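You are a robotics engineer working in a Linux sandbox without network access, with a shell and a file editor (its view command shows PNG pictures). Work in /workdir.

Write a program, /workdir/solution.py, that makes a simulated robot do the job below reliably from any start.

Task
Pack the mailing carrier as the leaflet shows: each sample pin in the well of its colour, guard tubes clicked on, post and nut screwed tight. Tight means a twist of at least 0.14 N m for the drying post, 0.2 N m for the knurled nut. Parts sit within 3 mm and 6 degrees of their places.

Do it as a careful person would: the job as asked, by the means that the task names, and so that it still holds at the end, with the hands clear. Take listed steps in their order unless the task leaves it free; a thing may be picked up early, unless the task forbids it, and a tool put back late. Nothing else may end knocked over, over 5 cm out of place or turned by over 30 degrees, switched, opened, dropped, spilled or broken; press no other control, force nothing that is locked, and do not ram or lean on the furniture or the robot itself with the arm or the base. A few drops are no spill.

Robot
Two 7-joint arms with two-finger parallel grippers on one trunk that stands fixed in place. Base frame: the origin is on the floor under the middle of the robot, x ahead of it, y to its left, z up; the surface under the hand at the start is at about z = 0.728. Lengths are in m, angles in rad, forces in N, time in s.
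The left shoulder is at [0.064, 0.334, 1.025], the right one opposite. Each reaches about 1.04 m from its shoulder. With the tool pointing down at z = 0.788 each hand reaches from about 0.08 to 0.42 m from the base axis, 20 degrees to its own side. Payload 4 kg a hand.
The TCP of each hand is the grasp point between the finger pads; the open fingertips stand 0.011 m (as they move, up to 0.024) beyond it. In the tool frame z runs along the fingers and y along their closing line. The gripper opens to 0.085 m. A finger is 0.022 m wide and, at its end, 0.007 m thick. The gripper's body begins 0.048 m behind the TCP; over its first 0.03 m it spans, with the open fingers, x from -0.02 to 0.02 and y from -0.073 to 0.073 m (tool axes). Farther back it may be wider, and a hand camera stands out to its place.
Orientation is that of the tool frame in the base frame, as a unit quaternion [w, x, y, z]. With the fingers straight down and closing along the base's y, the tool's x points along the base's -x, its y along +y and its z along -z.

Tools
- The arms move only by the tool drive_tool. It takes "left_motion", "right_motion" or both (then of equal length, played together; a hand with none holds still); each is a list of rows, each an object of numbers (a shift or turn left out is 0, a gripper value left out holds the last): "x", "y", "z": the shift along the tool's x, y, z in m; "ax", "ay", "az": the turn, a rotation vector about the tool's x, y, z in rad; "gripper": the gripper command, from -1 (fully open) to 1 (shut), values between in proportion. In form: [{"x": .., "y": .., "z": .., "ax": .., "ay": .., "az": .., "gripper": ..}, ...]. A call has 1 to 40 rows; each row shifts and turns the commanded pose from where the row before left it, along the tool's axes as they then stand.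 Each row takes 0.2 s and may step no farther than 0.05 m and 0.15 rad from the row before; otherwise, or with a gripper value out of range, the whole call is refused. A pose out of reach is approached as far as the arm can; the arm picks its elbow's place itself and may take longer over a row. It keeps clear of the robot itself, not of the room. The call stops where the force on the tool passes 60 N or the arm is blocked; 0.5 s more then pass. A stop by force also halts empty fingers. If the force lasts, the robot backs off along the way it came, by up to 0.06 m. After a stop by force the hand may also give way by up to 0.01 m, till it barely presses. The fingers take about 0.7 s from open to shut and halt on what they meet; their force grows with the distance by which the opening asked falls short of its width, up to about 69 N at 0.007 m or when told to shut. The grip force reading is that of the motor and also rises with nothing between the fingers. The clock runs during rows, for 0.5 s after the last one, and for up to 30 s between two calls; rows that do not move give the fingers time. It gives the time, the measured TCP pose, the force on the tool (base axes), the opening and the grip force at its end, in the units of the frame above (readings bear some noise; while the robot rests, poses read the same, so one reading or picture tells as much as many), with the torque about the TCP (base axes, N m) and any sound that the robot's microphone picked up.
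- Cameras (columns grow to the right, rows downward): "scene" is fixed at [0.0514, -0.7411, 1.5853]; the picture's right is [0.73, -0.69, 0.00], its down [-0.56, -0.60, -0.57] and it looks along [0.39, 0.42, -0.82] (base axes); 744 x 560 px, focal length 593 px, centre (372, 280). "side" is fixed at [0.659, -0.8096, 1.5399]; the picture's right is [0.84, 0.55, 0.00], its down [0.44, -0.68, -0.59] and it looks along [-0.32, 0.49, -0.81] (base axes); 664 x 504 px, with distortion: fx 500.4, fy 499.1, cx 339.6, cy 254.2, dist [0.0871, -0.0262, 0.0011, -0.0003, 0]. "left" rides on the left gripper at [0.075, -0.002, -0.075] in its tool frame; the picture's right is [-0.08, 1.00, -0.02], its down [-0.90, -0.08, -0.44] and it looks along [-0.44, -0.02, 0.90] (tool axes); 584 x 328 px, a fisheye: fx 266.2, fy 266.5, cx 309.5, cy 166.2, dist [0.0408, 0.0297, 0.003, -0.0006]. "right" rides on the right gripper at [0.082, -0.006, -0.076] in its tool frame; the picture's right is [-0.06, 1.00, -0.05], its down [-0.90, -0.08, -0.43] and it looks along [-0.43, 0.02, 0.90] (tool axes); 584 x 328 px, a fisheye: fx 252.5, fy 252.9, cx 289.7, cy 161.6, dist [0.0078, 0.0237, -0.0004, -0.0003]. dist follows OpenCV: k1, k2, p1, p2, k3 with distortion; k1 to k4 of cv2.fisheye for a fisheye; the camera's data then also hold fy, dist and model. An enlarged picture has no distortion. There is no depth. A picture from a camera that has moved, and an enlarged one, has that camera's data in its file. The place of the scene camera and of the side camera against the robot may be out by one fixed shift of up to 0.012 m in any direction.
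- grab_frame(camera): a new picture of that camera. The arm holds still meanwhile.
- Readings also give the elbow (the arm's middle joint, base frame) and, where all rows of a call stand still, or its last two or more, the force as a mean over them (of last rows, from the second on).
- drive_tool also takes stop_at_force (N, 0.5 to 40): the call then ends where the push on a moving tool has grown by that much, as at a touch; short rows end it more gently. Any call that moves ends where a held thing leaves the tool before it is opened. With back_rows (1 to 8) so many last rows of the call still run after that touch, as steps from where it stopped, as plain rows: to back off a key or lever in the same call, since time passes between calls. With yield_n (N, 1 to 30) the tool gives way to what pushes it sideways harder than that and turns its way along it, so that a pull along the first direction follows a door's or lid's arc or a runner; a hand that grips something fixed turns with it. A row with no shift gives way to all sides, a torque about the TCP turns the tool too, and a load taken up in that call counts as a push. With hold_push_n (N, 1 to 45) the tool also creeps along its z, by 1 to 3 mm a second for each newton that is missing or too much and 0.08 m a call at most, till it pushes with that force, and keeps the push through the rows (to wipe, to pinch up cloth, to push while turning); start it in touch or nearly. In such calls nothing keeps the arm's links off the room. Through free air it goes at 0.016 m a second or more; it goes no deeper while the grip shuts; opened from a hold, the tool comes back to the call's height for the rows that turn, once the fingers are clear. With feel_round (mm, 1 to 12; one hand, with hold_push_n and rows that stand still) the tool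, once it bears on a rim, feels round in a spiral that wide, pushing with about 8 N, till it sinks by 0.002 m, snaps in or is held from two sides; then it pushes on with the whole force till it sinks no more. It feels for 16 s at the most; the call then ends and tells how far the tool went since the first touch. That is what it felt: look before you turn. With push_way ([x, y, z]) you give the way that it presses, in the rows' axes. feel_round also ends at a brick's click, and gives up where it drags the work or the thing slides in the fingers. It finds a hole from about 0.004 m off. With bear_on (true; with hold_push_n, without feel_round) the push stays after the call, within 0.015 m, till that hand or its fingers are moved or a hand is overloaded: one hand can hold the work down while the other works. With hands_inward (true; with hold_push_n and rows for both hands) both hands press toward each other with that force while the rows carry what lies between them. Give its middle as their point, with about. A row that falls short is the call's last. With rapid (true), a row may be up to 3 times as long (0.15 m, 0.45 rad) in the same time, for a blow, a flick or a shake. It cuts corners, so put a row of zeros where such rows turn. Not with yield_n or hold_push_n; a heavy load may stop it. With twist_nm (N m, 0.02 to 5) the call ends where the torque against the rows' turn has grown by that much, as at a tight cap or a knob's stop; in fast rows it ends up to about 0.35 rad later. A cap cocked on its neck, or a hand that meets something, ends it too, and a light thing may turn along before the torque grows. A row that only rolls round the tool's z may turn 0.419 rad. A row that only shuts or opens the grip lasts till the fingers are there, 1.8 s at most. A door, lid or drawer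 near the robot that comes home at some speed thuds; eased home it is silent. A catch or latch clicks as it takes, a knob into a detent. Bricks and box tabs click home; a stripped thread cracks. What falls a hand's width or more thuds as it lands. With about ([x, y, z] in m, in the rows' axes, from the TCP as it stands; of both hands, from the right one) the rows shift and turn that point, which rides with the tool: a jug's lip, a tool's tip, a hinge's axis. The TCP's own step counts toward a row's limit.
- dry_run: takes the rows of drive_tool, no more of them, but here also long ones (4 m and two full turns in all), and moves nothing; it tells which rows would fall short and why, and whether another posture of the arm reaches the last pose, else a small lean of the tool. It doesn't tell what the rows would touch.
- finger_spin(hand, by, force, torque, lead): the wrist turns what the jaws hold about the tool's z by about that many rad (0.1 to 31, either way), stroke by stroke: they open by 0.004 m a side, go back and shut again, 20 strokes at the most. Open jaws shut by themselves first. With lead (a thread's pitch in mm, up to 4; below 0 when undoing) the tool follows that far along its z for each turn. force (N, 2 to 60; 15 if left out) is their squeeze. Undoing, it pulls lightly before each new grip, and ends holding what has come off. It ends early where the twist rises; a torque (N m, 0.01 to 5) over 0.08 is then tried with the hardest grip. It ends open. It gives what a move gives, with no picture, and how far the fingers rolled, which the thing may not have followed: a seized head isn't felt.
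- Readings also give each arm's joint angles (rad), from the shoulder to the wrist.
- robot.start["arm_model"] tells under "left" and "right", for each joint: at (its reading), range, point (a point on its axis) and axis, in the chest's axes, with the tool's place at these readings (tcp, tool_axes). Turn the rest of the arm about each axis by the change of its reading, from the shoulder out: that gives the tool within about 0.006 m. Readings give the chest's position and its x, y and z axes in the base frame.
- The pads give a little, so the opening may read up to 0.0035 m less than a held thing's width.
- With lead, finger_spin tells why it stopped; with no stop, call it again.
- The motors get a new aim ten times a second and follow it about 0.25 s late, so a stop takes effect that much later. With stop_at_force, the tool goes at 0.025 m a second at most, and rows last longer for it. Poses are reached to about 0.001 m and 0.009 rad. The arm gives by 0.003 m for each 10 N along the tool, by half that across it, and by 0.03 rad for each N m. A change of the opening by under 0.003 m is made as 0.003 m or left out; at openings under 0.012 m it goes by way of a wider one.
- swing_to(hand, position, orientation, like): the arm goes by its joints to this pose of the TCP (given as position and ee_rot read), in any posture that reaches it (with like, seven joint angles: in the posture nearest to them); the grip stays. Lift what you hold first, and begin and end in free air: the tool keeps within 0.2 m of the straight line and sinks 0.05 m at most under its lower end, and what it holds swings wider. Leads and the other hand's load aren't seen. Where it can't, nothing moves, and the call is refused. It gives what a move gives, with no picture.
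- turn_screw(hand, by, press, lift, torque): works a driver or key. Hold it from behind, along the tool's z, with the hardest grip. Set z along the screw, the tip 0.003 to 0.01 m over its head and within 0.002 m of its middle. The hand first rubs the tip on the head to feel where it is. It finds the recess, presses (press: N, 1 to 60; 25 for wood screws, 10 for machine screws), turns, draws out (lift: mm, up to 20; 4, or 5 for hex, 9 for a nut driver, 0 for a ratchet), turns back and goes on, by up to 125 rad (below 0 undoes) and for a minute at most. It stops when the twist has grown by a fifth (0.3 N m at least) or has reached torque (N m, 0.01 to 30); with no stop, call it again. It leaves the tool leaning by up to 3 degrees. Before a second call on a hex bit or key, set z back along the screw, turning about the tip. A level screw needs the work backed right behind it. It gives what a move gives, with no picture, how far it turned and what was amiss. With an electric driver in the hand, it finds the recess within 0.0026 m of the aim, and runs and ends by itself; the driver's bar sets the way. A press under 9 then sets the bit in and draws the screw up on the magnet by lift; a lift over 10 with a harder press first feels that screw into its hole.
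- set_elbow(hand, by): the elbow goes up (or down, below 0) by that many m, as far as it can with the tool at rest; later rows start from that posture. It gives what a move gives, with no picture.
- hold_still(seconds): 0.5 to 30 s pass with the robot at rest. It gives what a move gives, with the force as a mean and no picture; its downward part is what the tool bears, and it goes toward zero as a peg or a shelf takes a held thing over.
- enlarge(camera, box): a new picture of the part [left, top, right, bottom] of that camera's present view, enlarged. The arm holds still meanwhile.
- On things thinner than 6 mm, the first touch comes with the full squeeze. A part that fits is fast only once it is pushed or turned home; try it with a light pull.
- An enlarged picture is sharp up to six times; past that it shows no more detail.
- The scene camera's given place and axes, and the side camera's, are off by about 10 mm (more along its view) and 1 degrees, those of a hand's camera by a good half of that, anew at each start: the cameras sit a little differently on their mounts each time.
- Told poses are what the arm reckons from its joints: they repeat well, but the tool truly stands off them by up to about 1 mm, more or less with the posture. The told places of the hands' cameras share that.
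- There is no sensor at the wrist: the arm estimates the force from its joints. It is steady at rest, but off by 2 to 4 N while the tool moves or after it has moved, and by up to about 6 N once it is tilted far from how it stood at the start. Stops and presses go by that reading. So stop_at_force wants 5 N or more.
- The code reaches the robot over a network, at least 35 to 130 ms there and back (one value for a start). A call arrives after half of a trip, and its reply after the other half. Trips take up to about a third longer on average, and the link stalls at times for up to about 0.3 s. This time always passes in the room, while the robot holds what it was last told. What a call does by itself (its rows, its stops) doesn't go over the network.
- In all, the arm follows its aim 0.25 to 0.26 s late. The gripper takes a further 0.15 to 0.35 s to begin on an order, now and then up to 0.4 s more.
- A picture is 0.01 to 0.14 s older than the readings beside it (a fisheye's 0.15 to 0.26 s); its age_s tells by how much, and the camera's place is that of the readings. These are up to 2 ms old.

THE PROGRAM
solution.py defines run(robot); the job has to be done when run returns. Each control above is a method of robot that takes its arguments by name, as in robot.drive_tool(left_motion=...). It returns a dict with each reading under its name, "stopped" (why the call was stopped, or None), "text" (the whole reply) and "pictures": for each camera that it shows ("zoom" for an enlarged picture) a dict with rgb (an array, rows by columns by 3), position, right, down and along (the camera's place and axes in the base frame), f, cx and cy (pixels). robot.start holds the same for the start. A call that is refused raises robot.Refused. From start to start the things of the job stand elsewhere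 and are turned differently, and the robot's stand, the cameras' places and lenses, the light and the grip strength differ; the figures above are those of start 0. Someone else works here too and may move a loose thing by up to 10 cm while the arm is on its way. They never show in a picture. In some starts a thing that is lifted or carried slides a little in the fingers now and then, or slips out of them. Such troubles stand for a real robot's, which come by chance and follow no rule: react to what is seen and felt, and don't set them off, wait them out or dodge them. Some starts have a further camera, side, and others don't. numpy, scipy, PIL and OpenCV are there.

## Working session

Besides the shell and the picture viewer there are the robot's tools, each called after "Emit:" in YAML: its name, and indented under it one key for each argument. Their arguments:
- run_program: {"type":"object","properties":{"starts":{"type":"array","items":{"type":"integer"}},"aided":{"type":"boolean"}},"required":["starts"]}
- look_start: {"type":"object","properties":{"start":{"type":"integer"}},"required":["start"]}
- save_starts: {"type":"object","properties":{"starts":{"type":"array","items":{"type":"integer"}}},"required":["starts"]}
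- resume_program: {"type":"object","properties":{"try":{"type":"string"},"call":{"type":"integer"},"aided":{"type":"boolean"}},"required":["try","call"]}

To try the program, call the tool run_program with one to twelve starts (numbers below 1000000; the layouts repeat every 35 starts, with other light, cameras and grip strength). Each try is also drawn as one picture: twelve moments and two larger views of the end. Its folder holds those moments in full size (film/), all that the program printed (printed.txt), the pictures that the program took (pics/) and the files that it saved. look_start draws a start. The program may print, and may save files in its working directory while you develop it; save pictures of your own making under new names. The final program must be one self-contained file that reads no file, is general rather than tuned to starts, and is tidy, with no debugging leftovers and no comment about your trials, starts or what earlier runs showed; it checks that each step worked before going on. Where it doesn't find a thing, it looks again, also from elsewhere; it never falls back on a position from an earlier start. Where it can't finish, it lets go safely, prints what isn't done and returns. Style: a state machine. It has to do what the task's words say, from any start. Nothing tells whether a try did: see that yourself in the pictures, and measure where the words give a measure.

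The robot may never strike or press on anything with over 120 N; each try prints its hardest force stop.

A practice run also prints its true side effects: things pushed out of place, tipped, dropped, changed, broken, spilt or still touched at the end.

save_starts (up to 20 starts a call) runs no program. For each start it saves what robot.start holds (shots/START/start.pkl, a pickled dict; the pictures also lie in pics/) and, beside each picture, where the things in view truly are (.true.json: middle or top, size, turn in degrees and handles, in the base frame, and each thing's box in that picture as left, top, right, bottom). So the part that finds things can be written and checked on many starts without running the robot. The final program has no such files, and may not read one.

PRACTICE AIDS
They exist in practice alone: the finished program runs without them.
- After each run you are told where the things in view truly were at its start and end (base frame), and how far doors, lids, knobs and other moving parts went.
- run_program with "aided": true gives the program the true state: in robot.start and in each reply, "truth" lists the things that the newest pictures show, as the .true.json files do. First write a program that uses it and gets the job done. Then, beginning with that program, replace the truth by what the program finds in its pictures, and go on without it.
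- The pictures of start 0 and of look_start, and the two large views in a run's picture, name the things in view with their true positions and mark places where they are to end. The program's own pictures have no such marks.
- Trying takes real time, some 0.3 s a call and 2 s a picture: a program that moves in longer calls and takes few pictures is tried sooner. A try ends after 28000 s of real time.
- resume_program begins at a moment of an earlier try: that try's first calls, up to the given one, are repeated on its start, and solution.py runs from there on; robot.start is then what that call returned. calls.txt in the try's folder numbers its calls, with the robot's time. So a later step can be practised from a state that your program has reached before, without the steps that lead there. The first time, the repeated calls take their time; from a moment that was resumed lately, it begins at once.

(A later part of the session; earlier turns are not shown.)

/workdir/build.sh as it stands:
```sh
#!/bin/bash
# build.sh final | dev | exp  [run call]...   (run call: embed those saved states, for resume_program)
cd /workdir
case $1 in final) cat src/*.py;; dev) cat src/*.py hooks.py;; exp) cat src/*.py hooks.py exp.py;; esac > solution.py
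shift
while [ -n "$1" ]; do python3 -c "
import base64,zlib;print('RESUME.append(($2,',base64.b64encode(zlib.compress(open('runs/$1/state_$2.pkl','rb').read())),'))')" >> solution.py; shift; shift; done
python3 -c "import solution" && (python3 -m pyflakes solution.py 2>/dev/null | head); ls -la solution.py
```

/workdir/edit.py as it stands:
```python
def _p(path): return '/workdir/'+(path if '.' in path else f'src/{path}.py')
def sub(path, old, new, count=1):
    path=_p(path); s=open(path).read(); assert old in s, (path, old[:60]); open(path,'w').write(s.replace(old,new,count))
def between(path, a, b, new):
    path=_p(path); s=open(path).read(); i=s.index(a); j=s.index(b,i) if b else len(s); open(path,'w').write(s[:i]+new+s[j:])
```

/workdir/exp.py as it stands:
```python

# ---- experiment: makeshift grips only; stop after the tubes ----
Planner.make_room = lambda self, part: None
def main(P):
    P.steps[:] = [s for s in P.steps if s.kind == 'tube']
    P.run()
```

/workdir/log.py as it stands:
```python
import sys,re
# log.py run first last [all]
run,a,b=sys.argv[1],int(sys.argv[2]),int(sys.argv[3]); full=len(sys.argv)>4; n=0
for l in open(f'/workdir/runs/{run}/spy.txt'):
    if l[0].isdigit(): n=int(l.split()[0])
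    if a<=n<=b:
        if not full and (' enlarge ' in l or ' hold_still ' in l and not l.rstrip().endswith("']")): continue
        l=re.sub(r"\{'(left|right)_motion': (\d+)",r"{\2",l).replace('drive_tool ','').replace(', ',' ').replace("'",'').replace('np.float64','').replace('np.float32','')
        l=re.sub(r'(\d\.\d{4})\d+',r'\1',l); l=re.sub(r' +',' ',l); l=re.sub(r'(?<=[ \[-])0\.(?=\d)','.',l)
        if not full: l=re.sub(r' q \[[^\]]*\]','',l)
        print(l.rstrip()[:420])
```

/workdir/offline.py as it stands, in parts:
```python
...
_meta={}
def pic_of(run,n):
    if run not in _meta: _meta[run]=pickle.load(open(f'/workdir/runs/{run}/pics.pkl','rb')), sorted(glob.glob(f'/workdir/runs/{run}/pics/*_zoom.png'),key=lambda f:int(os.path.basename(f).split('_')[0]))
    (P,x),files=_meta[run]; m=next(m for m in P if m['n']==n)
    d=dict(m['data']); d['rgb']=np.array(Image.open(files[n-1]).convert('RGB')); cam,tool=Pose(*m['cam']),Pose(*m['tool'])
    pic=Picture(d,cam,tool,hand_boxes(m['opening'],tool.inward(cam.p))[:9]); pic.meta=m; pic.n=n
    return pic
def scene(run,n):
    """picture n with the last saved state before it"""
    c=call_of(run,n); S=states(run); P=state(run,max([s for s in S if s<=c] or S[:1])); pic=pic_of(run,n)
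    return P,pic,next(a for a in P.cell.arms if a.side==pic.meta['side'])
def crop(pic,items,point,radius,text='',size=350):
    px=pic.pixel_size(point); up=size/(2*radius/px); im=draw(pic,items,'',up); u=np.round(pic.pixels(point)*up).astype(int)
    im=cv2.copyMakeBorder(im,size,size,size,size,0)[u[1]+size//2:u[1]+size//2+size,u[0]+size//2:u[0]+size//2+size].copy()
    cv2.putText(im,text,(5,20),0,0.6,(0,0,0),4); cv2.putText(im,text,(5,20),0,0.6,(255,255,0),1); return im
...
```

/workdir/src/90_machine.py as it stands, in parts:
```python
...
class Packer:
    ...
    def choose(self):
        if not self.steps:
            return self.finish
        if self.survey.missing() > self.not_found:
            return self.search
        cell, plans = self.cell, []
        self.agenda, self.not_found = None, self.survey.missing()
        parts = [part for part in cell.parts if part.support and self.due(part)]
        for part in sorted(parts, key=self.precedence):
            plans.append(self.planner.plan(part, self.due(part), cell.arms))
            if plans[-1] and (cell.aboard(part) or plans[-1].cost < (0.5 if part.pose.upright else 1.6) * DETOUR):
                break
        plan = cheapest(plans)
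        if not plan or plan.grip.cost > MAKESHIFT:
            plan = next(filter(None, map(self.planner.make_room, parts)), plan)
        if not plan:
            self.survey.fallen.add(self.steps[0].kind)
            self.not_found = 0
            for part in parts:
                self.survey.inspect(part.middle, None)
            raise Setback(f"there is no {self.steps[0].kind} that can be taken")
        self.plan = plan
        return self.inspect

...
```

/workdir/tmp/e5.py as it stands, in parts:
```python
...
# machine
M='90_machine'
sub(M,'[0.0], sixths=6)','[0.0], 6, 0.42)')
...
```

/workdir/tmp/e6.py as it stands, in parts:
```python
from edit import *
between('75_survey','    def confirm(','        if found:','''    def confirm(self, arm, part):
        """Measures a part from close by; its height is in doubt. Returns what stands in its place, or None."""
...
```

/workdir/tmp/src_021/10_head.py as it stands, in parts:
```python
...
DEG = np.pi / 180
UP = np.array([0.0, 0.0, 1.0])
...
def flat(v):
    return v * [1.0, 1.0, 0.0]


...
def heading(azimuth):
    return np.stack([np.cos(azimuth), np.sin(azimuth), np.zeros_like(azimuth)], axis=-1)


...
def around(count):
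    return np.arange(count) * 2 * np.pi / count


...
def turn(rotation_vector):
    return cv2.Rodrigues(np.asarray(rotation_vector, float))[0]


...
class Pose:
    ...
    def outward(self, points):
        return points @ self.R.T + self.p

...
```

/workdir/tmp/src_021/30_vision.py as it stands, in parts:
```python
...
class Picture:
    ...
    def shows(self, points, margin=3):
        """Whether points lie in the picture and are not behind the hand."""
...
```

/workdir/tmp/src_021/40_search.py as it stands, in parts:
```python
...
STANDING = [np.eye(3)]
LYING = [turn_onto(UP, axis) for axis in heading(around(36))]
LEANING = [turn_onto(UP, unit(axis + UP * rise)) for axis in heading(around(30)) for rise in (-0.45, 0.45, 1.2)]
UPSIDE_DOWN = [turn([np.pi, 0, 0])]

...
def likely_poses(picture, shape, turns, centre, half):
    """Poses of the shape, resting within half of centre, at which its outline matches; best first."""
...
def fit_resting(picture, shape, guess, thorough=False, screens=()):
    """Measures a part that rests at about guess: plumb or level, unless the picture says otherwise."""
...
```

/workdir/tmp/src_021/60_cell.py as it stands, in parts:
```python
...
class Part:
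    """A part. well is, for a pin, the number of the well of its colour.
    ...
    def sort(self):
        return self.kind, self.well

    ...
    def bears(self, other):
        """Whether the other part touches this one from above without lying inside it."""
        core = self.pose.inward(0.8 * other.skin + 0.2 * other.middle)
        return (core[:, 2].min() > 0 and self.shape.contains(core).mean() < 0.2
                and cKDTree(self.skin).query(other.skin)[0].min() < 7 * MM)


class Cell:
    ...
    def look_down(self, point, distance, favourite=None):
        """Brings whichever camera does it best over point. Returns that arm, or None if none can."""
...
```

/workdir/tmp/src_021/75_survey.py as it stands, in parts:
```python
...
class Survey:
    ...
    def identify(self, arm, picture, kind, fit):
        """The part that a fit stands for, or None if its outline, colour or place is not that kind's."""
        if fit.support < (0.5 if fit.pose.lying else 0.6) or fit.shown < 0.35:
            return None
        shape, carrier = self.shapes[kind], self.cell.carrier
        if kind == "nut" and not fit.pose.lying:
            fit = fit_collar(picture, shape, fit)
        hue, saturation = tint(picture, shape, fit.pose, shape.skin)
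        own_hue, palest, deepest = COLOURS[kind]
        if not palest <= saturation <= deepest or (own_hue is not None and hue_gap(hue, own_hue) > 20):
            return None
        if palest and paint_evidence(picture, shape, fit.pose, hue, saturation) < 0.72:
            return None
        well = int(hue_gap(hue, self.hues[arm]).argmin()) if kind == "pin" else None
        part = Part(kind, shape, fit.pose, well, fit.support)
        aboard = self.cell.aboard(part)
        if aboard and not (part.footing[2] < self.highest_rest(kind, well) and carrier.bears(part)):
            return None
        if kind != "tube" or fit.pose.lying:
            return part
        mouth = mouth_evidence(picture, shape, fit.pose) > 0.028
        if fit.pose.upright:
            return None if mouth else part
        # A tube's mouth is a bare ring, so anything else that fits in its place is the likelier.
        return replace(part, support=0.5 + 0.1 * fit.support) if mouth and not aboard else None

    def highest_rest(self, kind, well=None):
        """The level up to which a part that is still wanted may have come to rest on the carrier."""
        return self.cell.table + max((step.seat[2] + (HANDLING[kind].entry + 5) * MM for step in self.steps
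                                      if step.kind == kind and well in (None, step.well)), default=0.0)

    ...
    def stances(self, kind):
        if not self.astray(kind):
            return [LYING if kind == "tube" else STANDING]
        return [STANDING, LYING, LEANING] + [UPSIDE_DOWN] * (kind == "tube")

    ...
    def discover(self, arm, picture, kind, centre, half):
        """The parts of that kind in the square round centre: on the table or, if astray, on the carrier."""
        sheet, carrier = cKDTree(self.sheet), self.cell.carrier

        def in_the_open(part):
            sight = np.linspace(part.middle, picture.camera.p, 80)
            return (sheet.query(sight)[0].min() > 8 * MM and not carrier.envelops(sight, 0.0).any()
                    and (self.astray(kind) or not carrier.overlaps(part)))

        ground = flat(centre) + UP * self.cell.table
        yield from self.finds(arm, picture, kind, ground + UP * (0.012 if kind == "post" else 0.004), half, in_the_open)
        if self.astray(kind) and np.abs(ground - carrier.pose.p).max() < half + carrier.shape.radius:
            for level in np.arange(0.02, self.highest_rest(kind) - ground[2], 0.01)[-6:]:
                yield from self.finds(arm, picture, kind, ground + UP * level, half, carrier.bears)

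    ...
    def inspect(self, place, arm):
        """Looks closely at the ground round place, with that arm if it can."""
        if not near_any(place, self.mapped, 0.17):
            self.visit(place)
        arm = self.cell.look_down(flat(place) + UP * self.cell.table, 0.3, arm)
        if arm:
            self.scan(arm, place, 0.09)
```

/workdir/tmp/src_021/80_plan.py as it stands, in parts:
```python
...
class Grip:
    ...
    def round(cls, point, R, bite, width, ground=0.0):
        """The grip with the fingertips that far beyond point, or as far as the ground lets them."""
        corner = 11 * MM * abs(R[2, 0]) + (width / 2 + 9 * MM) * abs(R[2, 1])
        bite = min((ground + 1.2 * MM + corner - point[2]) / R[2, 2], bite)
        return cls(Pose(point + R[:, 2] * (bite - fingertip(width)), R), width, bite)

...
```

View /workdir/tmp/fits.png

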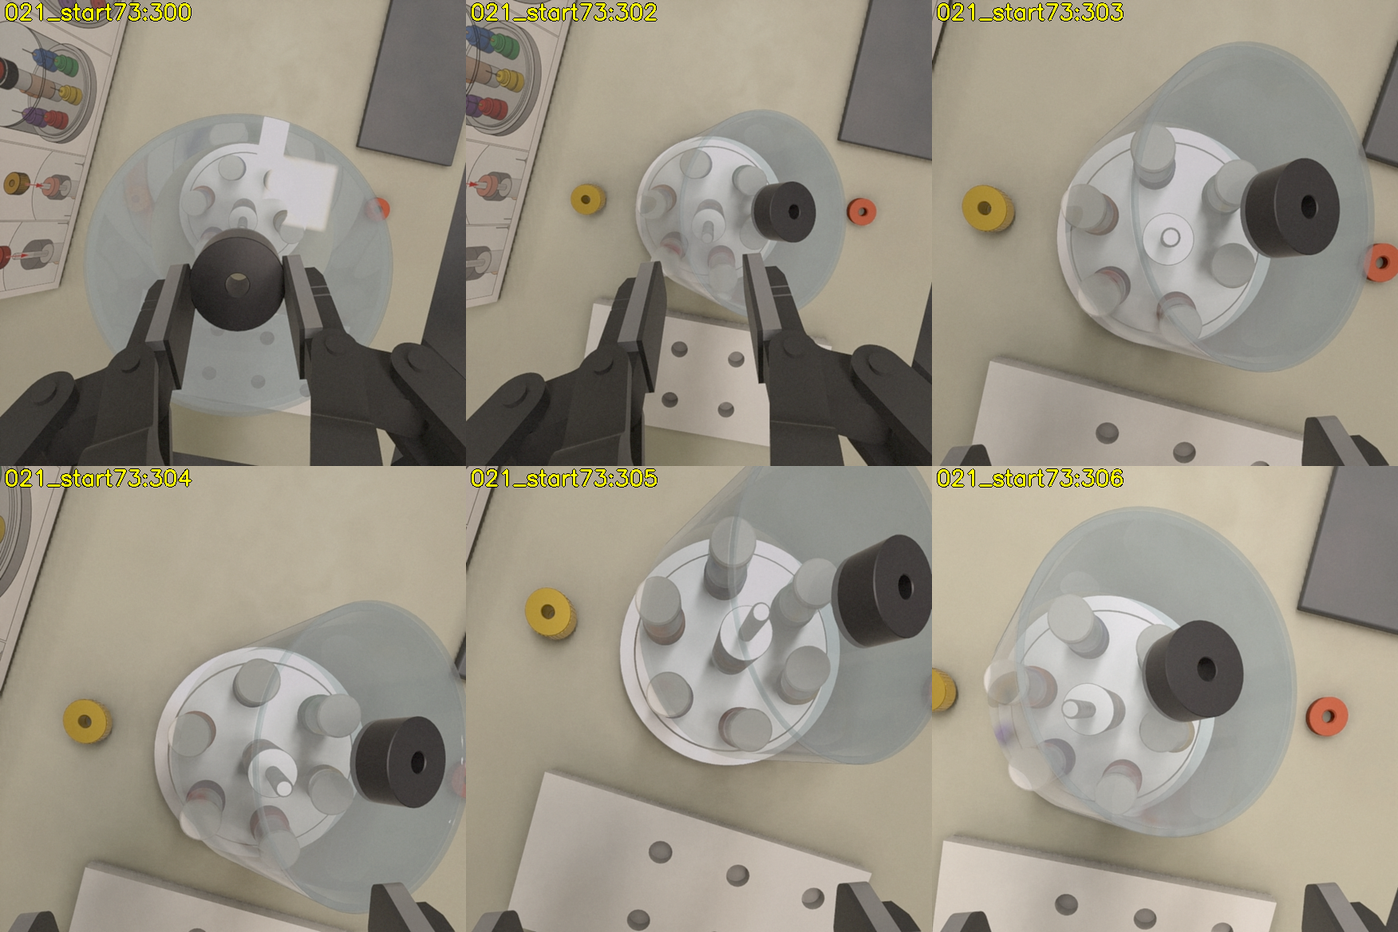

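```bash
cd /workdir && sed -n '9,200p' src/40_search.py; cat offline.py
```

```text
def edge_directions(image, grain):
    """Per pixel, the doubled angle of the edge's normal as a vector; it is short where no edge is."""
    gx, gy = (cv2.Sobel(image, -1, *order) / 8 for order in ((1, 0), (0, 1)))
    xx, yy, xy = ((a * b).sum(axis=2) for a, b in ((gx, gx), (gy, gy), (gx, gy)))
    scale = xx + yy + (1.5 * grain) ** 2 + 0.2 * cv2.GaussianBlur(xx + yy, (0, 0), 3)
    return (xx - yy) / scale, 2 * xy / scale


def likely_poses(picture, shape, turns, centre, half):
    """Poses of the shape, resting within half of centre, at which its outline matches; best first."""
    eye, cell = picture.camera.p, max(0.7 * MM, shape.radius / 55, picture.pixel_size(centre))
    poses = [shape.resting(R, centre) for R in turns]
    outlines = [shape.edges(pose, eye) for pose in poses]

    def nearness(heights, level):
        return np.exp(-((heights - level) / (9 * MM)) ** 2)

    heights = outlines[0][0][:, 2]
    anchor = flat(centre) + UP * max(heights[::10], key=lambda level: nearness(heights, level).sum())
    plan, places = picture.plan_view(anchor, half + shape.reach + 8 * MM, cell)
    fields, scores = edge_directions(plan, picture.grain), []
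    for points, tangents in outlines:
        laid = on_level(eye, points, anchor[2])
        runs = on_level(eye, points + 1e-4 * tangents, anchor[2]) - laid
        along, weights = azimuth_of(runs), length(runs) * nearness(points[:, 2], anchor[2])
        columns, rows = np.round((laid - anchor)[:, :2] / cell).astype(int).T
        reach = np.abs([columns, rows]).max()
        kernels = np.zeros((2, 2 * reach + 1, 2 * reach + 1), np.float32)
        for kernel, wave in zip(kernels, (np.cos, np.sin)):
            np.add.at(kernel, (rows + reach, columns + reach), -wave(2 * along) * weights / weights.sum())
        scores.append(sum(cv2.filter2D(image, -1, kernel, borderType=cv2.BORDER_CONSTANT)
                          for image, kernel in zip(fields, kernels)))
    best = np.max(scores, axis=0) * (np.abs(places - anchor).max(axis=2) < half)
    peaks = zip(*np.nonzero((best > 0.33) & (best == cv2.dilate(best, np.ones((13, 13))))))
    return [(best[at], poses[np.argmax([score[at] for score in scores])].shifted(places[at] - anchor))
            for at in sorted(peaks, key=lambda at: -best[at])]


def spot_carrier(picture, shape, centre, half, levels, sixths=1, least_support=0.6):
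    """Finds the base at one of the levels above centre, trying so many sixths of a turn."""
    turns = [turn(UP * yaw) for yaw in around(48)[:8 * sixths]]
    matches = [match for level in levels
               for match in likely_poses(picture, shape, turns, centre + UP * level, half)[:2]]
    for _, guess in sorted(matches, key=lambda match: -match[0])[:4]:
        fit = fit_pose(picture, shape, guess, [0.02] * 3 + [0.02, 0.02, 0.2], search=3.5 * MM)
        if fit.support > least_support and fit.shown > 0.5:
            return fit.pose
    return None


def facing(picture, pose, radius, height):
    """Points of a ring round a part's axis, on the side that the camera sees."""
    side = azimuth_of(pose.inward(picture.camera.p))
    return pose.outward(radius * heading(side + np.linspace(-1, 1, 15)) + UP * height)


def cap_evidence(picture, tube, pose):
    """On what share of its girth a tube at that pose shows a white cap next to its clear body."""
    rings = np.array([facing(picture, pose, tube.radius, share * tube.height)
                      for share in (0.94, 0.88, 0.79, 0.68)])
    if picture.shows(rings).mean() < 0.6:
        return 0.0
    red = sample(picture.smooth, picture.pixels(rings))[..., 0]
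    return float(np.mean(red[:2].min(axis=0) > 1.04 * red[2:].max(axis=0) + 2))


def mouth_evidence(picture, tube, pose):
    """How plainly the top of a standing tube shows the ring of its wall, as a share of its brightness."""
    rings = np.linspace(0.5, 0.84, 9)[:, None, None] * tube.radius * heading(around(96))
    colours = sample(picture.smooth, picture.pixels(pose.outward(rings + UP * tube.height * pose.upright)))
    sectors = colours.reshape(9, 8, 12, 3).mean(axis=2)
    bends = length(sectors[4:] - 2 * sectors[2:-2] + sectors[:-4]).max(axis=0)
    return float(np.median(bends) / length(colours).mean())


def paint_evidence(picture, shape, pose, hue, saturation):
    """What share of the middle of a part at that pose shows its colour; an empty well's does not."""
    hues, saturations = picture.hues_at(pose.outward(0.55 * shape.radius * heading(around(24)) + shape.middle))
    return float(np.mean((hue_gap(hues, hue) < 25) & (saturations > 0.4 * saturation)))


def fit_resting(picture, shape, guess, thorough=False, screens=()):
    """Measures a part that rests at about guess: plumb or level, unless the picture says otherwise."""
    axis = unit(flat(guess.axis)) if guess.lying else UP * np.sign(guess.axis[2])
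    square = guess.turned(turn_onto(guess.axis, axis), guess.outward(shape.middle))
    offsets = [np.zeros(3), *(2 * MM * heading(around(6) + azimuth_of(axis)) if thorough else ())]
    options = {"search": (1.5 if guess.lying else 2.5) * MM, "screens": screens}
    shifts = [6 * MM, 6 * MM, 8 * MM]
    held = best_fit(picture, shape, map(square.shifted, offsets), shifts + [1e-4, 1e-4, 0.2], **options)
    if held.support > 0.9:
        return held
    free = best_fit(picture, shape, [guess, held.pose][:1 + thorough], shifts + [0.2] * 3, **options)
    return free if free.support > held.support + 0.07 else held


def fit_held(picture, shape, in_hand, squash):
    """Measures a part between the fingers, squashed across them by that share of its width."""
    tool = picture.tool
    pinch, pressed = tool.outward(UP * 0.018), np.eye(3) - squash * np.outer(tool.R[:, 1], tool.R[:, 1])
    guesses = ((tool @ in_hand).turned(pressed @ turn(tool.R[:, 1] * swing * DEG), pinch).shifted(-UP * slide * MM)
               for swing in sorted(range(-32, 33, 8), key=abs) for slide in (0, 3, -3, 6, 9))
    fit = best_fit(picture, shape, guesses, [4 * MM, 1 * MM, 4 * MM, 0.01, 0.2, 0.01], 0.7, axes=tool.R)
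    relaxed = fit.pose.turned(np.linalg.inv(pressed), pinch)
    return replace(fit, pose=Pose(relaxed.p, turn(turn_vector(relaxed.R))))


def fit_lying_tube(picture, tube, guess, screens):
    """Finds the cap's end of a tube that lies at about guess, and measures the tube. None if no cap shows."""
    def capped(pose):
        return cap_evidence(picture, tube, pose)

    ends = (guess, guess @ Pose(UP * tube.height, UPSIDE_DOWN[0]))
    guess = max((end.shifted(end.axis * slide * MM) for slide in sorted(range(-6, 7), key=abs) for end in ends),
                key=capped)
    fit = fit_resting(picture, tube, guess, True, screens) if capped(guess) > 0.4 else None
    return fit if fit and capped(fit.pose) > 0.55 else None


def fit_collar(picture, nut, fit):
    """A standing nut's collar shows only when it is on top, so that way up counts if it fits nearly as well."""
    other = fit_resting(picture, nut, fit.pose @ Pose(UP * 1.26 * nut.height, UPSIDE_DOWN[0]))
    below, on_top = (fit, other) if fit.pose.upright else (other, fit)
    return on_top if on_top.support > 0.8 * below.support else below


def tint(picture, shape, pose, points):
    """The hue (degrees) and saturation of those of the shape's points that show; NaN if none does."""
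    points = pose.outward(points[~shape.hides(points, pose.inward(picture.camera.p))])
    points = points[picture.shows(points)]
    if len(points) < 5:
        return np.nan, np.nan
    hue, saturation = picture.hues_at(points)
    vivid = saturation >= np.median(saturation)
    return middle_hue(hue[vivid]), float(np.median(saturation[vivid]))


def middle_hue(hues):
    """The median of hues, with the seam of the colour circle laid at cyan, which no part has."""
    return np.nanmedian((np.asarray(hues) + 180) % 360 - 180, axis=0)


def well_hues(picture, shape, pose):
    return np.array([tint(picture, shape, pose, well.skin())[0] for well in shape.lathes[1:7]])


def hue_gap(a, b):
    return np.abs((np.subtract(a, b) + 180) % 360 - 180)


exec(open('/workdir/dev.py').read())
import io
def DEBUG(*a): pass
SPY=None
class _In(pickle.Unpickler):
    def persistent_load(s, k): return globals()[k]
def states(run): return sorted(int(f.split('_')[-1][:-4]) for f in glob.glob(f'/workdir/runs/{run}/state_*.pkl'))
def state(run,call):
    P=_In(open(f'/workdir/runs/{run}/state_{call}.pkl','rb')).load()[0]
    if P.survey and not hasattr(P.survey,'refuted'): P.survey.refuted=[]
    if P.planner: P.planner.__dict__.setdefault('tried',[])
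    return P
def call_of(run,n):
    for l in open(f'/workdir/runs/{run}/spy.txt'):
        if ' enlarge ' in l and l.rstrip().endswith(f'pic {n}'): return int(l.split()[0])
_meta={}
def pic_of(run,n):
    if run not in _meta: _meta[run]=pickle.load(open(f'/workdir/runs/{run}/pics.pkl','rb')), sorted(glob.glob(f'/workdir/runs/{run}/pics/*_zoom.png'),key=lambda f:int(os.path.basename(f).split('_')[0]))
    (P,x),files=_meta[run]; m=next(m for m in P if m['n']==n)
    d=dict(m['data']); d['rgb']=np.array(Image.open(files[n-1]).convert('RGB')); cam,tool=Pose(*m['cam']),Pose(*m['tool'])
    pic=Picture(d,cam,tool,hand_boxes(m['opening'],tool.inward(cam.p))[:9]); pic.meta=m; pic.n=n
    return pic
def scene(run,n):
    """picture n with the last saved state before it"""
    c=call_of(run,n); S=states(run); P=state(run,max([s for s in S if s<=c] or S[:1])); pic=pic_of(run,n)
    return P,pic,next(a for a in P.cell.arms if a.side==pic.meta['side'])
def crop(pic,items,point,radius,text='',size=350):
    px=pic.pixel_size(point); up=size/(2*radius/px); im=draw(pic,items,'',up); u=np.round(pic.pixels(point)*up).astype(int)
    im=cv2.copyMakeBorder(im,size,size,size,size,0)[u[1]+size//2:u[1]+size//2+size,u[0]+size//2:u[0]+size//2+size].copy()
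    cv2.putText(im,text,(5,20),0,0.6,(0,0,0),4); cv2.putText(im,text,(5,20),0,0.6,(255,255,0),1); return im
def map_of(P,size=600,marks=()):
    c=P.cell; x=dict(base=(c.carrier.pose.p,c.carrier.pose.R),sheet=P.survey.sheet,edges=P.survey.edges,scale=P.planner.mm/MM,parts=[(p.kind,p.well,p.pose.p,p.pose.R) for p in c.parts])
    im=draw_map(x,size); B=c.carrier.pose.p; uv=lambda p:(int(size*.43-(p[1]-B[1])*size),int(size*.5-(p[0]-B[0])*size))
    for p in P.planner.free_places: cv2.drawMarker(im,uv(p),(255,255,255),0,7)
    for p,col in marks: cv2.circle(im,uv(p),2,col,-1)
    return im
```

```bash
cd /workdir && sed -n '/^class Fit/,/^def best_fit/p' src/30_vision.py
```

```text
class Fit:
    pose: Pose
    support: float
    shown: float


def match_edges(picture, shape, pose, screens, window):
    """The shape's edges that should show, and by how many windows the picture's lie off them."""
    points, tangents = shape.edges(pose, picture.camera.p)
    shown = picture.shows(points)
    for screen in screens:
        shown &= ~screen.hides(points, picture.camera.p)
    if shown.sum() < 20:
        return None
    points, tangents = points[shown], tangents[shown]
    pixels = picture.pixels(points)
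    runs = picture.pixels(points + 1e-5 * tangents) - pixels
    normals = unit(runs)[:, ::-1] * [1, -1]
    offsets, distinct = picture.nearest_edges(pixels, normals, window)
    slopes = np.stack([((picture.pixels(points + 1e-5 * way) - pixels) * normals).sum(axis=1) / 1e-5
                       for way in np.eye(3)], axis=1)
    return points, slopes / window, offsets / window, distinct, length(runs), shown


def fit_pose(picture, shape, guess, play, axes=np.eye(3), search=2.5 * MM, screens=()):
    """Moves the shape from guess until its edges lie on those in the picture.

    play holds how far it may plausibly be shifted along, and turned about, the three axes.
    screens are parts that may stand in front of it.
    """
    pose, moved, firmness = guess, np.zeros(6), np.diag(1 / np.square(play))
    size = picture.pixel_size(guess.outward(shape.middle)) if picture else 0.0
    for stage in (0, 0.2, 0.4, 0.6, 0.8, 1, 1):
        reach = search ** (1 - stage) * (0.3 * MM) ** stage
        match = size > 0 and match_edges(picture, shape, pose, screens, max(reach / size, 1.5 ** (2 - stage)))
        if not match:
            return Fit(guess, 0.0, 0.0)
        points, slopes, offsets, distinct, runs, shown = match
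        middle = pose.outward(shape.middle)
        jacobian = np.hstack([slopes @ axes, np.cross(points - middle, slopes) @ axes])
        misses = offsets
        for spread in np.linspace(0.7, 0.25, 5):
            weighted = jacobian.T * distinct ** 2 / (spread ** 2 + misses ** 2) / 8
            step = np.linalg.solve(weighted @ jacobian + firmness, weighted @ offsets - firmness @ moved)
            misses = offsets - jacobian @ step
        pose = pose.turned(turn(axes @ step[3:]), middle).shifted(axes @ step[:3])
        moved += step
    return Fit(pose, float(np.average((distinct > 0) & (np.abs(misses) < 0.6), weights=runs)), float(shown.mean()))


def best_fit(picture, shape, guesses, play, enough=0.85, **options):
```

```bash
cd /workdir && ./build.sh dev >/dev/null && cat > tmp/t20.py <<'EOF'
exec(open('/workdir/offline.py').read())
import time
run='021_start73'
TIPPED=[turn(axis*tilt*DEG) for tilt in (10,20,30) for axis in heading(around(tilt*2//3+2))]
for n in (302,303,304,305,306,307):
    P,pic,arm=scene(run,n); S=P.survey; shape=S.shapes['cover']; c=P.cell.carrier
    t=time.time(); out=[]
    for level in np.arange(0.004,0.08,0.01):
        g=flat(c.pose.p)+UP*(P.cell.table+level)
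        for sc,guess in likely_poses(pic,shape,TIPPED,g,0.09)[:3]:
            f=fit_resting(pic,shape,guess,screens=[c]); out.append((f.support,sc,level,f.shown,f.pose.outward(shape.middle)*1e3,f.pose.axis,c.bears(Part('cover',shape,guess)),S.identify(arm,pic,'cover',f) is not None))
    out.sort(key=lambda o:-o[0]); print(n,len(out),round(time.time()-t))
    for o in out[:4]: print('  ',*[np.round(x,2) for x in o])
EOF
python tmp/t20.py
```

```text
302 23 4Traceback (most recent call last):
    return bound(*args, **kwds)
numpy._core._exceptions._UFuncOutputCastingError: Cannot cast ufunc 'multiply' output from dtype('float64') to dtype('bool') with casting rule 'same_kind'

During handling of the above exception, another exception occurred:

Traceback (most recent call last):
  File "/workdir/tmp/t20.py", line 13, in <module>
    for o in out[:4]: print('  ',*[np.round(x,2) for x in o])
                                   ~~~~~~~~^^^^^
numpy._core._exceptions._UFuncOutputCastingError: Cannot cast ufunc 'multiply' output from dtype('float64') to dtype('bool') with casting rule 'same_kind'
```

```bash
cd /workdir && sed -i 's/np.round(x,2) for x in o/np.round(x*1.0,2) for x in o/' tmp/t20.py && python tmp/t20.py
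```

```text
302 23 4
   0.88 0.76 0.01 0.97 [590.73  42.87 814.89] [-0.17 -0.47  0.87] 1.0 1.0
   0.55 0.65 0.0 0.95 [587.65  40.49 805.38] [-0.14 -0.44  0.89] 1.0 0.0
   0.44 0.57 0.02 0.95 [587.12  46.7  822.  ] [-0.04 -0.53  0.85] 1.0 0.0
   0.42 0.43 0.03 0.93 [586.21  41.42 812.66] [-0.05 -0.42  0.91] 1.0 0.0
303 21 4
   0.75 0.86 0.01 1.0 [590.5   42.63 814.32] [-0.16 -0.46  0.87] 1.0 1.0
   0.38 0.65 0.0 0.97 [588.25  38.99 805.12] [-0.15 -0.45  0.88] 1.0 0.0
   0.36 0.63 0.02 0.97 [590.25  39.21 812.83] [-0.14 -0.35  0.93] 1.0 0.0
   0.27 0.44 0.03 0.94 [588.77  33.64 814.47] [-0.11 -0.12  0.99] 1.0 0.0
304 24 5
   0.79 0.78 0.01 0.94 [590.72  42.84 814.87] [-0.17 -0.47  0.87] 1.0 1.0
   0.4 0.56 0.0 0.92 [587.22  39.89 807.22] [-0.14 -0.48  0.87] 1.0 0.0
   0.4 0.58 0.02 0.9 [590.66  38.57 811.91] [-0.16 -0.34  0.93] 1.0 0.0
   0.32 0.45 0.03 0.86 [587.88  51.87 832.05] [-0.02 -0.54  0.84] 1.0 0.0
305 24 5
   0.8 0.67 0.01 0.8 [590.8   43.1  814.82] [-0.17 -0.47  0.87] 1.0 1.0
   0.49 0.54 0.02 0.77 [590.01  38.45 812.88] [-0.15 -0.38  0.91] 1.0 0.0
   0.39 0.41 0.07 0.49 [568.19  55.74 873.23] [-0.19 -0.42  0.89] 1.0 0.0
   0.37 0.56 0.0 0.85 [589.26  40.91 802.75] [-0.13 -0.47  0.87] 1.0 0.0
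306 17 4
   0.82 0.74 0.01 0.99 [590.59  42.62 813.8 ] [-0.17 -0.46  0.87] 1.0 1.0
   0.4 0.64 0.02 0.95 [588.95  37.81 813.62] [-0.13 -0.35  0.93] 1.0 0.0
   0.36 0.66 0.0 0.97 [589.23  40.57 805.17] [-0.13 -0.45  0.88] 1.0 0.0
   0.31 0.42 0.03 1.0 [590.35  29.67 814.46] [-0.17 -0.08  0.98] 1.0 0.0
307 20 4
   0.53 0.38 0.01 0.33 [589.54  38.99 820.22] [-0.15 -0.47  0.87] 1.0 0.0
   0.45 0.41 0.02 0.3 [589.13  36.81 822.39] [-0.15 -0.5   0.85] 1.0 0.0
   0.28 0.44 0.0 0.65 [611.28  68.04 798.73] [-0.41 -0.12  0.91] 1.0 0.0
   0.24 0.38 0.0 0.12 [559.38  34.95 803.77] [-0. -0.  1.] 1.0 0.0
```

```bash
cd /workdir && python - <<'EOF'
from edit import *
sub('40_search','''UPSIDE_DOWN = ''','''TIPPED = [turn(axis * tilt * DEG) for tilt in (10, 20, 30, 40) for axis in heading(around(2 + tilt * 2 // 3))]
UPSIDE_DOWN = ''')
sub('75_survey','''return [STANDING, LYING, LEANING] + [UPSIDE_DOWN] * (kind == "tube")''','''return [STANDING, LYING, TIPPED if kind == "cover" else LEANING] + [UPSIDE_DOWN] * (kind == "tube")''')
sub('75_survey','''(0.5 if fit.pose.lying else 0.6)''','''(0.5 if fit.pose.lying and kind != "cover" else 0.6)''')
sub('75_survey','''            for level in np.arange(0.02, self.highest_rest(kind) - ground[2], 0.01)[-6:]:
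''','''            top = self.highest_rest(kind) - ground[2]
            for level in np.arange(0.01, top, 0.005) if kind == "cover" else np.arange(0.02, top, 0.01)[-6:]:
''')
sub('75_survey','''        arm = self.cell.look_down(flat(place) + UP * self.cell.table, 0.3, arm)
        if arm:''','''        ground = flat(place) + UP * self.cell.table
        arm = self.cell.look_down(ground, 0.3, arm) or self.cell.look_down(ground, 0.4, arm)
        if arm:''')
sub('90_machine','''            self.survey.fallen.add(self.steps[0].kind)
''','''            self.survey.fallen.add(self.steps[0].kind)
            self.survey.refuted += parts
''')
EOF
cat runs/021_start80/printed.txt | cut -c1-120 | head -24; python log.py 021_start80 728 790 | sed -E "s/push_way: \[[^]]*\]//" | grep -v "# fit approach" | cut -c1-190
```

```text
approach: [739] the tube is not where it was
approach: [754] the tube is not where it was
approach: [769] the tube is not where it was
choose: [773] there is no tube that can be taken
approach: [784] the tube is not where it was
take: [803] the tube is not between the fingers
choose: [809] there is no tube that can be taken
choose: [813] there is no tube that can be taken
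choose: [829] there is no tube that can be taken
approach: [839] the tube is not where it was
approach: [850] the tube is not where it was
approach: [867] the tube is not where it was
choose: [872] there is no tube that can be taken
approach: [881] the tube is not where it was
not done: tube, post, cover, washer, nut
sim 1732.6 calls 883 real 2996 {'drive_tool': 1027, 'set_elbow': 48, 'hold_still': 173, 'enlarge': 271} cpu 696
728 1046.4 inspect/visit/map_from r {3} p [.2601 -.5361 1.0628] F [1.8 -.7 -1.8] M [-.01 .21 .18] w .0852 .1
731 1048.7 inspect/visit/map_from r {3} p [.2042 -.5784 1.0629] F [3.2 .0 -.6] M [-.05 .4 .03] w .0852 .1
734 1054.3 inspect/look_down/travel r {8} p [.3388 -.58 .9323] F [1.2 -2.1 -.9] M [.14 .3 .09] w .0852 .1
 # scan pic 249 gone [(tu (330 -645 742) .55)] new [(tu (331 -643 761) .64)] missing 0
 # plan tube None [ 331. -643. 761.] [-.03 -1. 0. ] right tilt -29 w 34 cost 4.9 17.4 to [.345 .025 .761] cpu .11
 # STATE approach
737 1061.0 state/approach/travel r {7} p [.337 -.659 .8524] F [-.6 -.1 1.2] M [-.11 .04 .08] w .0341 .1
 # SETBACK the tube is not where it was
 # STATE recover
740 1065.8 state/recover/rise r {4} p [.3371 -.6587 .8918] F [3.1 -1.8 .7] M [.12 .56 .18] w .0341 .0
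741 1067.8 inspect/look_down/travel r {7} p [.3398 -.5738 .9322] F [1.1 .4 -1.6] M [.01 .14 .13] w .0852 .1
 # scan pic 251 gone [(tu (331 -643 761) .0)] new [(tu (332 -611 761) .62) (tu (331 -643 762) .67) (tu (259 -626 766) .58)] missing 0
 # plan tube None [ 332. -611. 761.] [.03 1. 0. ] right tilt 0 w 34 cost 1.9 26.9 to [.339 -.006 .758] cpu 4.48
 # plan tube None [ 259. -626. 766.] [-.09 .04 -.99] None cpu .46
 # plan tube None [ 331. -643. 762.] [-.03 -1. 0. ] right tilt -29 w 34 cost 4.9 17.4 to [.345 .025 .761] cpu .11
744 1085.5 inspect/look_down/travel r {24} p [.3488 -.0449 .9317] F [2.6 .8 -.9] M [-.12 .38 .33] w .0852 .1
745 1086.9 look_down/travel/lift_elbow set_elbow r {by: .3} p [.3487 -.0449 .9319] F [3.2 -1.4 .4] M [.1 .57 .29] w .0852 .1 [right hand out of reach approached as far as the arm can: row 1]
 # plan tube None [ 332. -611. 761.] [.03 1. 0. ] right tilt 0 w 34 cost 1.5 26.6 to [.339 -.006 .758] cpu 4.21
 # plan tube None [ 259. -626. 766.] [-.09 .04 -.99] None cpu .49
 # plan tube None [ 331. -643. 762.] [-.03 -1. 0. ] right tilt -29 w 34 cost 4.5 17.1 to [.345 .025 .761] cpu .11
748 1098.3 inspect/look_down/travel r {19} p [.269 -.6699 .9302] F [2.4 -.3 -.8] M [.04 .33 .23] w .0852 .1
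 # scan pic 253 gone [(tu (332 -611 761) .62)] new [(tu (346 -561 743) .53)] missing 0
 # plan tube None [ 346. -561. 743.] [ .99 -.03 .14] right tilt 0 w 51 cost 33.4 58.2 to [.346 .048 .757] cpu 5.0
 # plan tube None [ 256. -625. 764.] [-.17 -.01 -.99] None cpu .41
 # plan tube None [ 331. -645. 761.] [-.03 -1. -0. ] right tilt -29 w 34 cost 4.8 17.3 to [.345 .025 .761] cpu .09
 # STATE approach
751 1112.5 state/approach/travel r {16} p [.3371 -.661 .8514] F [3.2 -1.3 .4] M [.04 .65 .32] w .0345 .0
752 1113.8 approach/travel/lift_elbow set_elbow r {by: .3} p [.3369 -.6611 .8513] F [1.2 -1.6 .5] M [.14 .29 .08] w .0345 .1 [right hand out of reach approached as far as the arm can: row 1]
 # SETBACK the tube is not where it was
 # STATE recover
755 1118.1 state/recover/rise r {4} p [.3367 -.6603 .8923] F [2.5 -1.0 -.2] M [.04 .57 .14] w .0345 .1
 # plan tube None [ 346. -561. 743.] [ .99 -.03 .14] right tilt 0 w 51 cost 33.3 58.2 to [.346 .048 .757] cpu 4.82
 # plan tube None [ 256. -625. 764.] [-.17 -.01 -.99] None cpu .46
756 1130.2 inspect/look_down/travel r {23} p [.3537 -.0209 .9312] F [1.9 .9 -.7] M [-.16 .44 .23] w .0852 .1
757 1131.6 look_down/travel/lift_elbow set_elbow r {by: .3} p [.3534 -.0208 .9313] F [1.1 -.5 1.1] M [.02 .27 .13] w .0852 .1 [right hand out of reach approached as far as the arm can: row 1
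 # scan pic 255 gone [(tu (331 -645 761) .0)] new [] missing 0
 # plan tube None [ 346. -561. 743.] [ .99 -.03 .14] right tilt 0 w 51 cost 32.9 57.7 to [.346 .048 .757] cpu 5.2
 # plan tube None [ 256. -625. 764.] [-.17 -.01 -.99] None cpu .42
760 1156.9 inspect/look_down/travel r {17} p [.2874 -.5981 .9338] F [2.4 -.2 -.6] M [-.01 .4 .21] w .0852 .1
 # scan pic 256 gone [(tu (346 -561 743) .53)] new [(tu (331 -640 761) .51)] missing 0
 # plan tube None [ 256. -625. 764.] [-.17 -.01 -.99] None cpu .47
 # plan tube None [ 331. -640. 761.] [-.03 -1. -0. ] right tilt -29 w 34 cost 5.4 18.0 to [.345 .025 .761] cpu .09
763 1163.0 inspect/look_down/travel r {2} p [.2665 -.6671 .9332] F [2.1 -1.5 .6] M [.1 .43 .2] w .0852 .1
 # plan tube None [ 256. -626. 763.] [-.18 -.04 -.98] None cpu 4.35
 # plan tube None [ 331. -644. 761.] [-.03 -1. -0. ] right tilt -29 w 34 cost 4.8 17.4 to [.345 .025 .761] cpu .1
 # STATE approach
766 1177.4 state/approach/travel r {16} p [.3351 -.6608 .8514] F [1.8 -2.2 -.9] M [.22 .45 .23] w .0348 .1
767 1179.3 approach/travel/lift_elbow set_elbow r {by: .3} p [.3355 -.6611 .8516] F [.9 -1.6 .5] M [.12 .4 .11] w .0348 .1 [right hand out of reach approached as far as the arm can: row 1]
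 # SETBACK the tube is not where it was
 # STATE recover
770 1184.3 state/recover/rise r {4} p [.3357 -.6608 .8916] F [3.1 -2.2 -.2] M [.17 .63 .14] w .0348 .0
 # plan tube None [ 256. -626. 763.] [-.18 -.04 -.98] None cpu 4.06
771 1191.1 inspect/look_down/travel r {7} p [.2734 -.5581 .9323] F [1.5 -1.4 -1.7] M [.07 .34 .07] w .0852 .0
 # scan pic 259 gone [(tu (256 -626 763) .57) (tu (331 -644 761) .0)] new [(tu (264 -629 746) .58) (tu (330 -644 755) .57)] missing 0
 # SETBACK there is no tube that can be taken
 # STATE recover
 # plan tube None [ 264. -629. 746.] [ .04 -.03 -1. ] None cpu 4.02
 # plan tube None [ 330. -644. 755.] [-.03 -1. -0. ] right tilt -29 w 34 cost 5.4 17.9 to [.345 .025 .761] cpu .1
774 1209.3 inspect/look_down/travel r {25} p [.3485 -.0452 .9318] F [1.8 -.6 -1.4] M [.19 .39 .23] w .0852 .1
775 1210.9 look_down/travel/lift_elbow set_elbow r {by: .3} p [.3485 -.0451 .9318] F [1.7 -.3 .3] M [-.03 .36 .22] w .0852 .1 [right hand out of reach approached as far as the arm can: row 1
 # plan tube None [ 264. -629. 746.] [ .04 -.03 -1. ] None cpu 4.19
 # plan tube None [ 330. -644. 755.] [-.03 -1. -0. ] right tilt -29 w 34 cost 5.0 17.6 to [.345 .025 .761] cpu .1
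778 1231.9 inspect/look_down/travel r {19} p [.2678 -.6712 .9326] F [2.4 -1.6 -1.6] M [.27 .38 .29] w .0852 .1
 # scan pic 261 gone [(tu (264 -629 746) .58)] new [(tu (259 -626 767) .56) (tu (331 -615 762) .52)] missing 0
 # plan tube None [ 331. -615. 762.] [ .03 1. -0. ] right tilt 0 w 34 cost 2.1 27.0 to [.339 -.006 .758] cpu 4.01
 # plan tube None [ 259. -626. 767.] [-0. 0. -1.] None cpu 3.61
 # plan tube None [ 330. -645. 761.] [-.03 -1. -0. ] right tilt -29 w 34 cost 4.8 17.3 to [.345 .025 .761] cpu .08
 # STATE approach
781 1250.7 state/approach/travel r {15} p [.3373 -.6602 .8523] F [2.0 -1.1 -.7] M [.1 .43 .31] w .0348 .0
782 1252.9 approach/travel/lift_elbow set_elbow r {by: .3} p [.3374 -.6612 .8528] F [1.6 -2.8 2.4] M [.11 .34 -.01] w .0348 .0 [right hand out of reach approached as far as the arm can: row 
 # SETBACK the tube is not where it was
 # STATE recover
785 1259.0 state/recover/rise r {4} p [.3369 -.6607 .8933] F [1.8 -.4 .8] M [-.14 .37 .06] w .0348 .1
 # plan tube None [ 331. -615. 762.] [ .03 1. -0. ] right tilt 0 w 34 cost 2.1 27.0 to [.339 -.006 .758] cpu 4.35
 # plan tube None [ 259. -626. 767.] [-0. 0. -1.] None cpu 4.04
786 1273.3 inspect/look_down/travel r {26} p [.3758 -.0652 .9321] F [2.5 -.8 .8] M [.0 .55 .24] w .0848 .1
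787 1275.2 look_down/travel/lift_elbow set_elbow r {by: .3} p [.3759 -.0654 .9317] F [4.5 -.1 -2.2] M [.0 .78 .25] w .0848 .0 [right hand out of reach approached as far as the arm can: row 1
 # scan pic 263 gone [(tu (330 -645 761) .0)] new [] missing 0
 # plan tube None [ 331. -615. 762.] [ .03 1. -0. ] right tilt 0 w 34 cost 1.6 26.5 to [.339 -.006 .758] cpu 3.86
 # plan tube None [ 259. -626. 767.] [-0. 0. -1.] None cpu 3.42
790 1297.7 inspect/look_down/travel r {17} p [.2678 -.6449 .9321] F [3.0 .0 .1] M [-.09 .52 .18] w .0848 .1
```

```bash
cd /workdir && grep -n "# scan" runs/021_start80/spy.txt | sed -E "s/np.float64//g; s/'//g; s/, / /g" | grep "tu" | cut -c1-420 | head -14; cat > tmp/t21.py <<'EOF'
exec(open('/workdir/offline.py').read())
run='021_start80'; T=np.array([.296,-.246,.751]); ims=[]
pic_of(run,1)
for m in _meta[run][0][0]:
    if 'scan' in m['by']:
        pic=pic_of(run,m['n'])
        if pic.shows(T[None])[0]:
            ims.append(crop(pic,[],T,0.06,f"{m['n']} {np.round((T-m['point'])[:2]*1e3)}",300))
for n in (249,250): 
    pic=pic_of(run,n); ims.append(crop(pic,[],np.array([.331,-.643,.761]),0.08,str(n),300))
while len(ims)%5: ims.append(ims[0]*0)
Image.fromarray(np.vstack([np.hstack(ims[i:i+5]) for i in range(0,len(ims),5)])).save('tmp/fits.png')
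EOF
./build.sh dev >/dev/null; python tmp/t21.py
```

```text
63:   # scan pic 20 gone [] new [(pi5 (474 145 752) 0.74) (tu (341 -2 740) 0.74) (pi4 (345 47 752) 0.78)] missing 13
65:   # scan pic 21 gone [] new [(tu (403 -158 751) 0.76)] missing 12
77:   # scan pic 26 gone [] new [(tu (289 68 741) 0.79)] missing 11
81:   # scan pic 28 gone [] new [(tu (266 -101 744) 0.85)] missing 9
129:   # scan pic 49 gone [] new [(tu (229 -331 740) 0.75)] missing 2
190:   # scan pic 78 gone [] new [(tu (330 -649 740) 0.5)] missing 0
536:   # scan pic 155 gone [(tu (342 -1 752) 0.78)] new [(tu (341 -3 740) 0.82)] missing 0
717:   # scan pic 189 gone [] new [(tu (208 92 745) 0.51)] missing 0
997:   # scan pic 241 gone [(tu (208 92 745) 0.51)] new [] missing 0
1016:   # scan pic 249 gone [(tu (330 -645 742) 0.55)] new [(tu (331 -643 761) 0.64)] missing 0
1029:   # scan pic 251 gone [(tu (331 -643 761) 0.0)] new [(tu (332 -611 761) 0.62) (tu (331 -643 762) 0.67) (tu (259 -626 766) 0.58)] missing 0
1043:   # scan pic 253 gone [(tu (332 -611 761) 0.62)] new [(tu (346 -561 743) 0.53)] missing 0
1062:   # scan pic 255 gone [(tu (331 -645 761) 0.0)] new [] missing 0
1068:   # scan pic 256 gone [(tu (346 -561 743) 0.53)] new [(tu (331 -640 761) 0.51)] missing 0
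```

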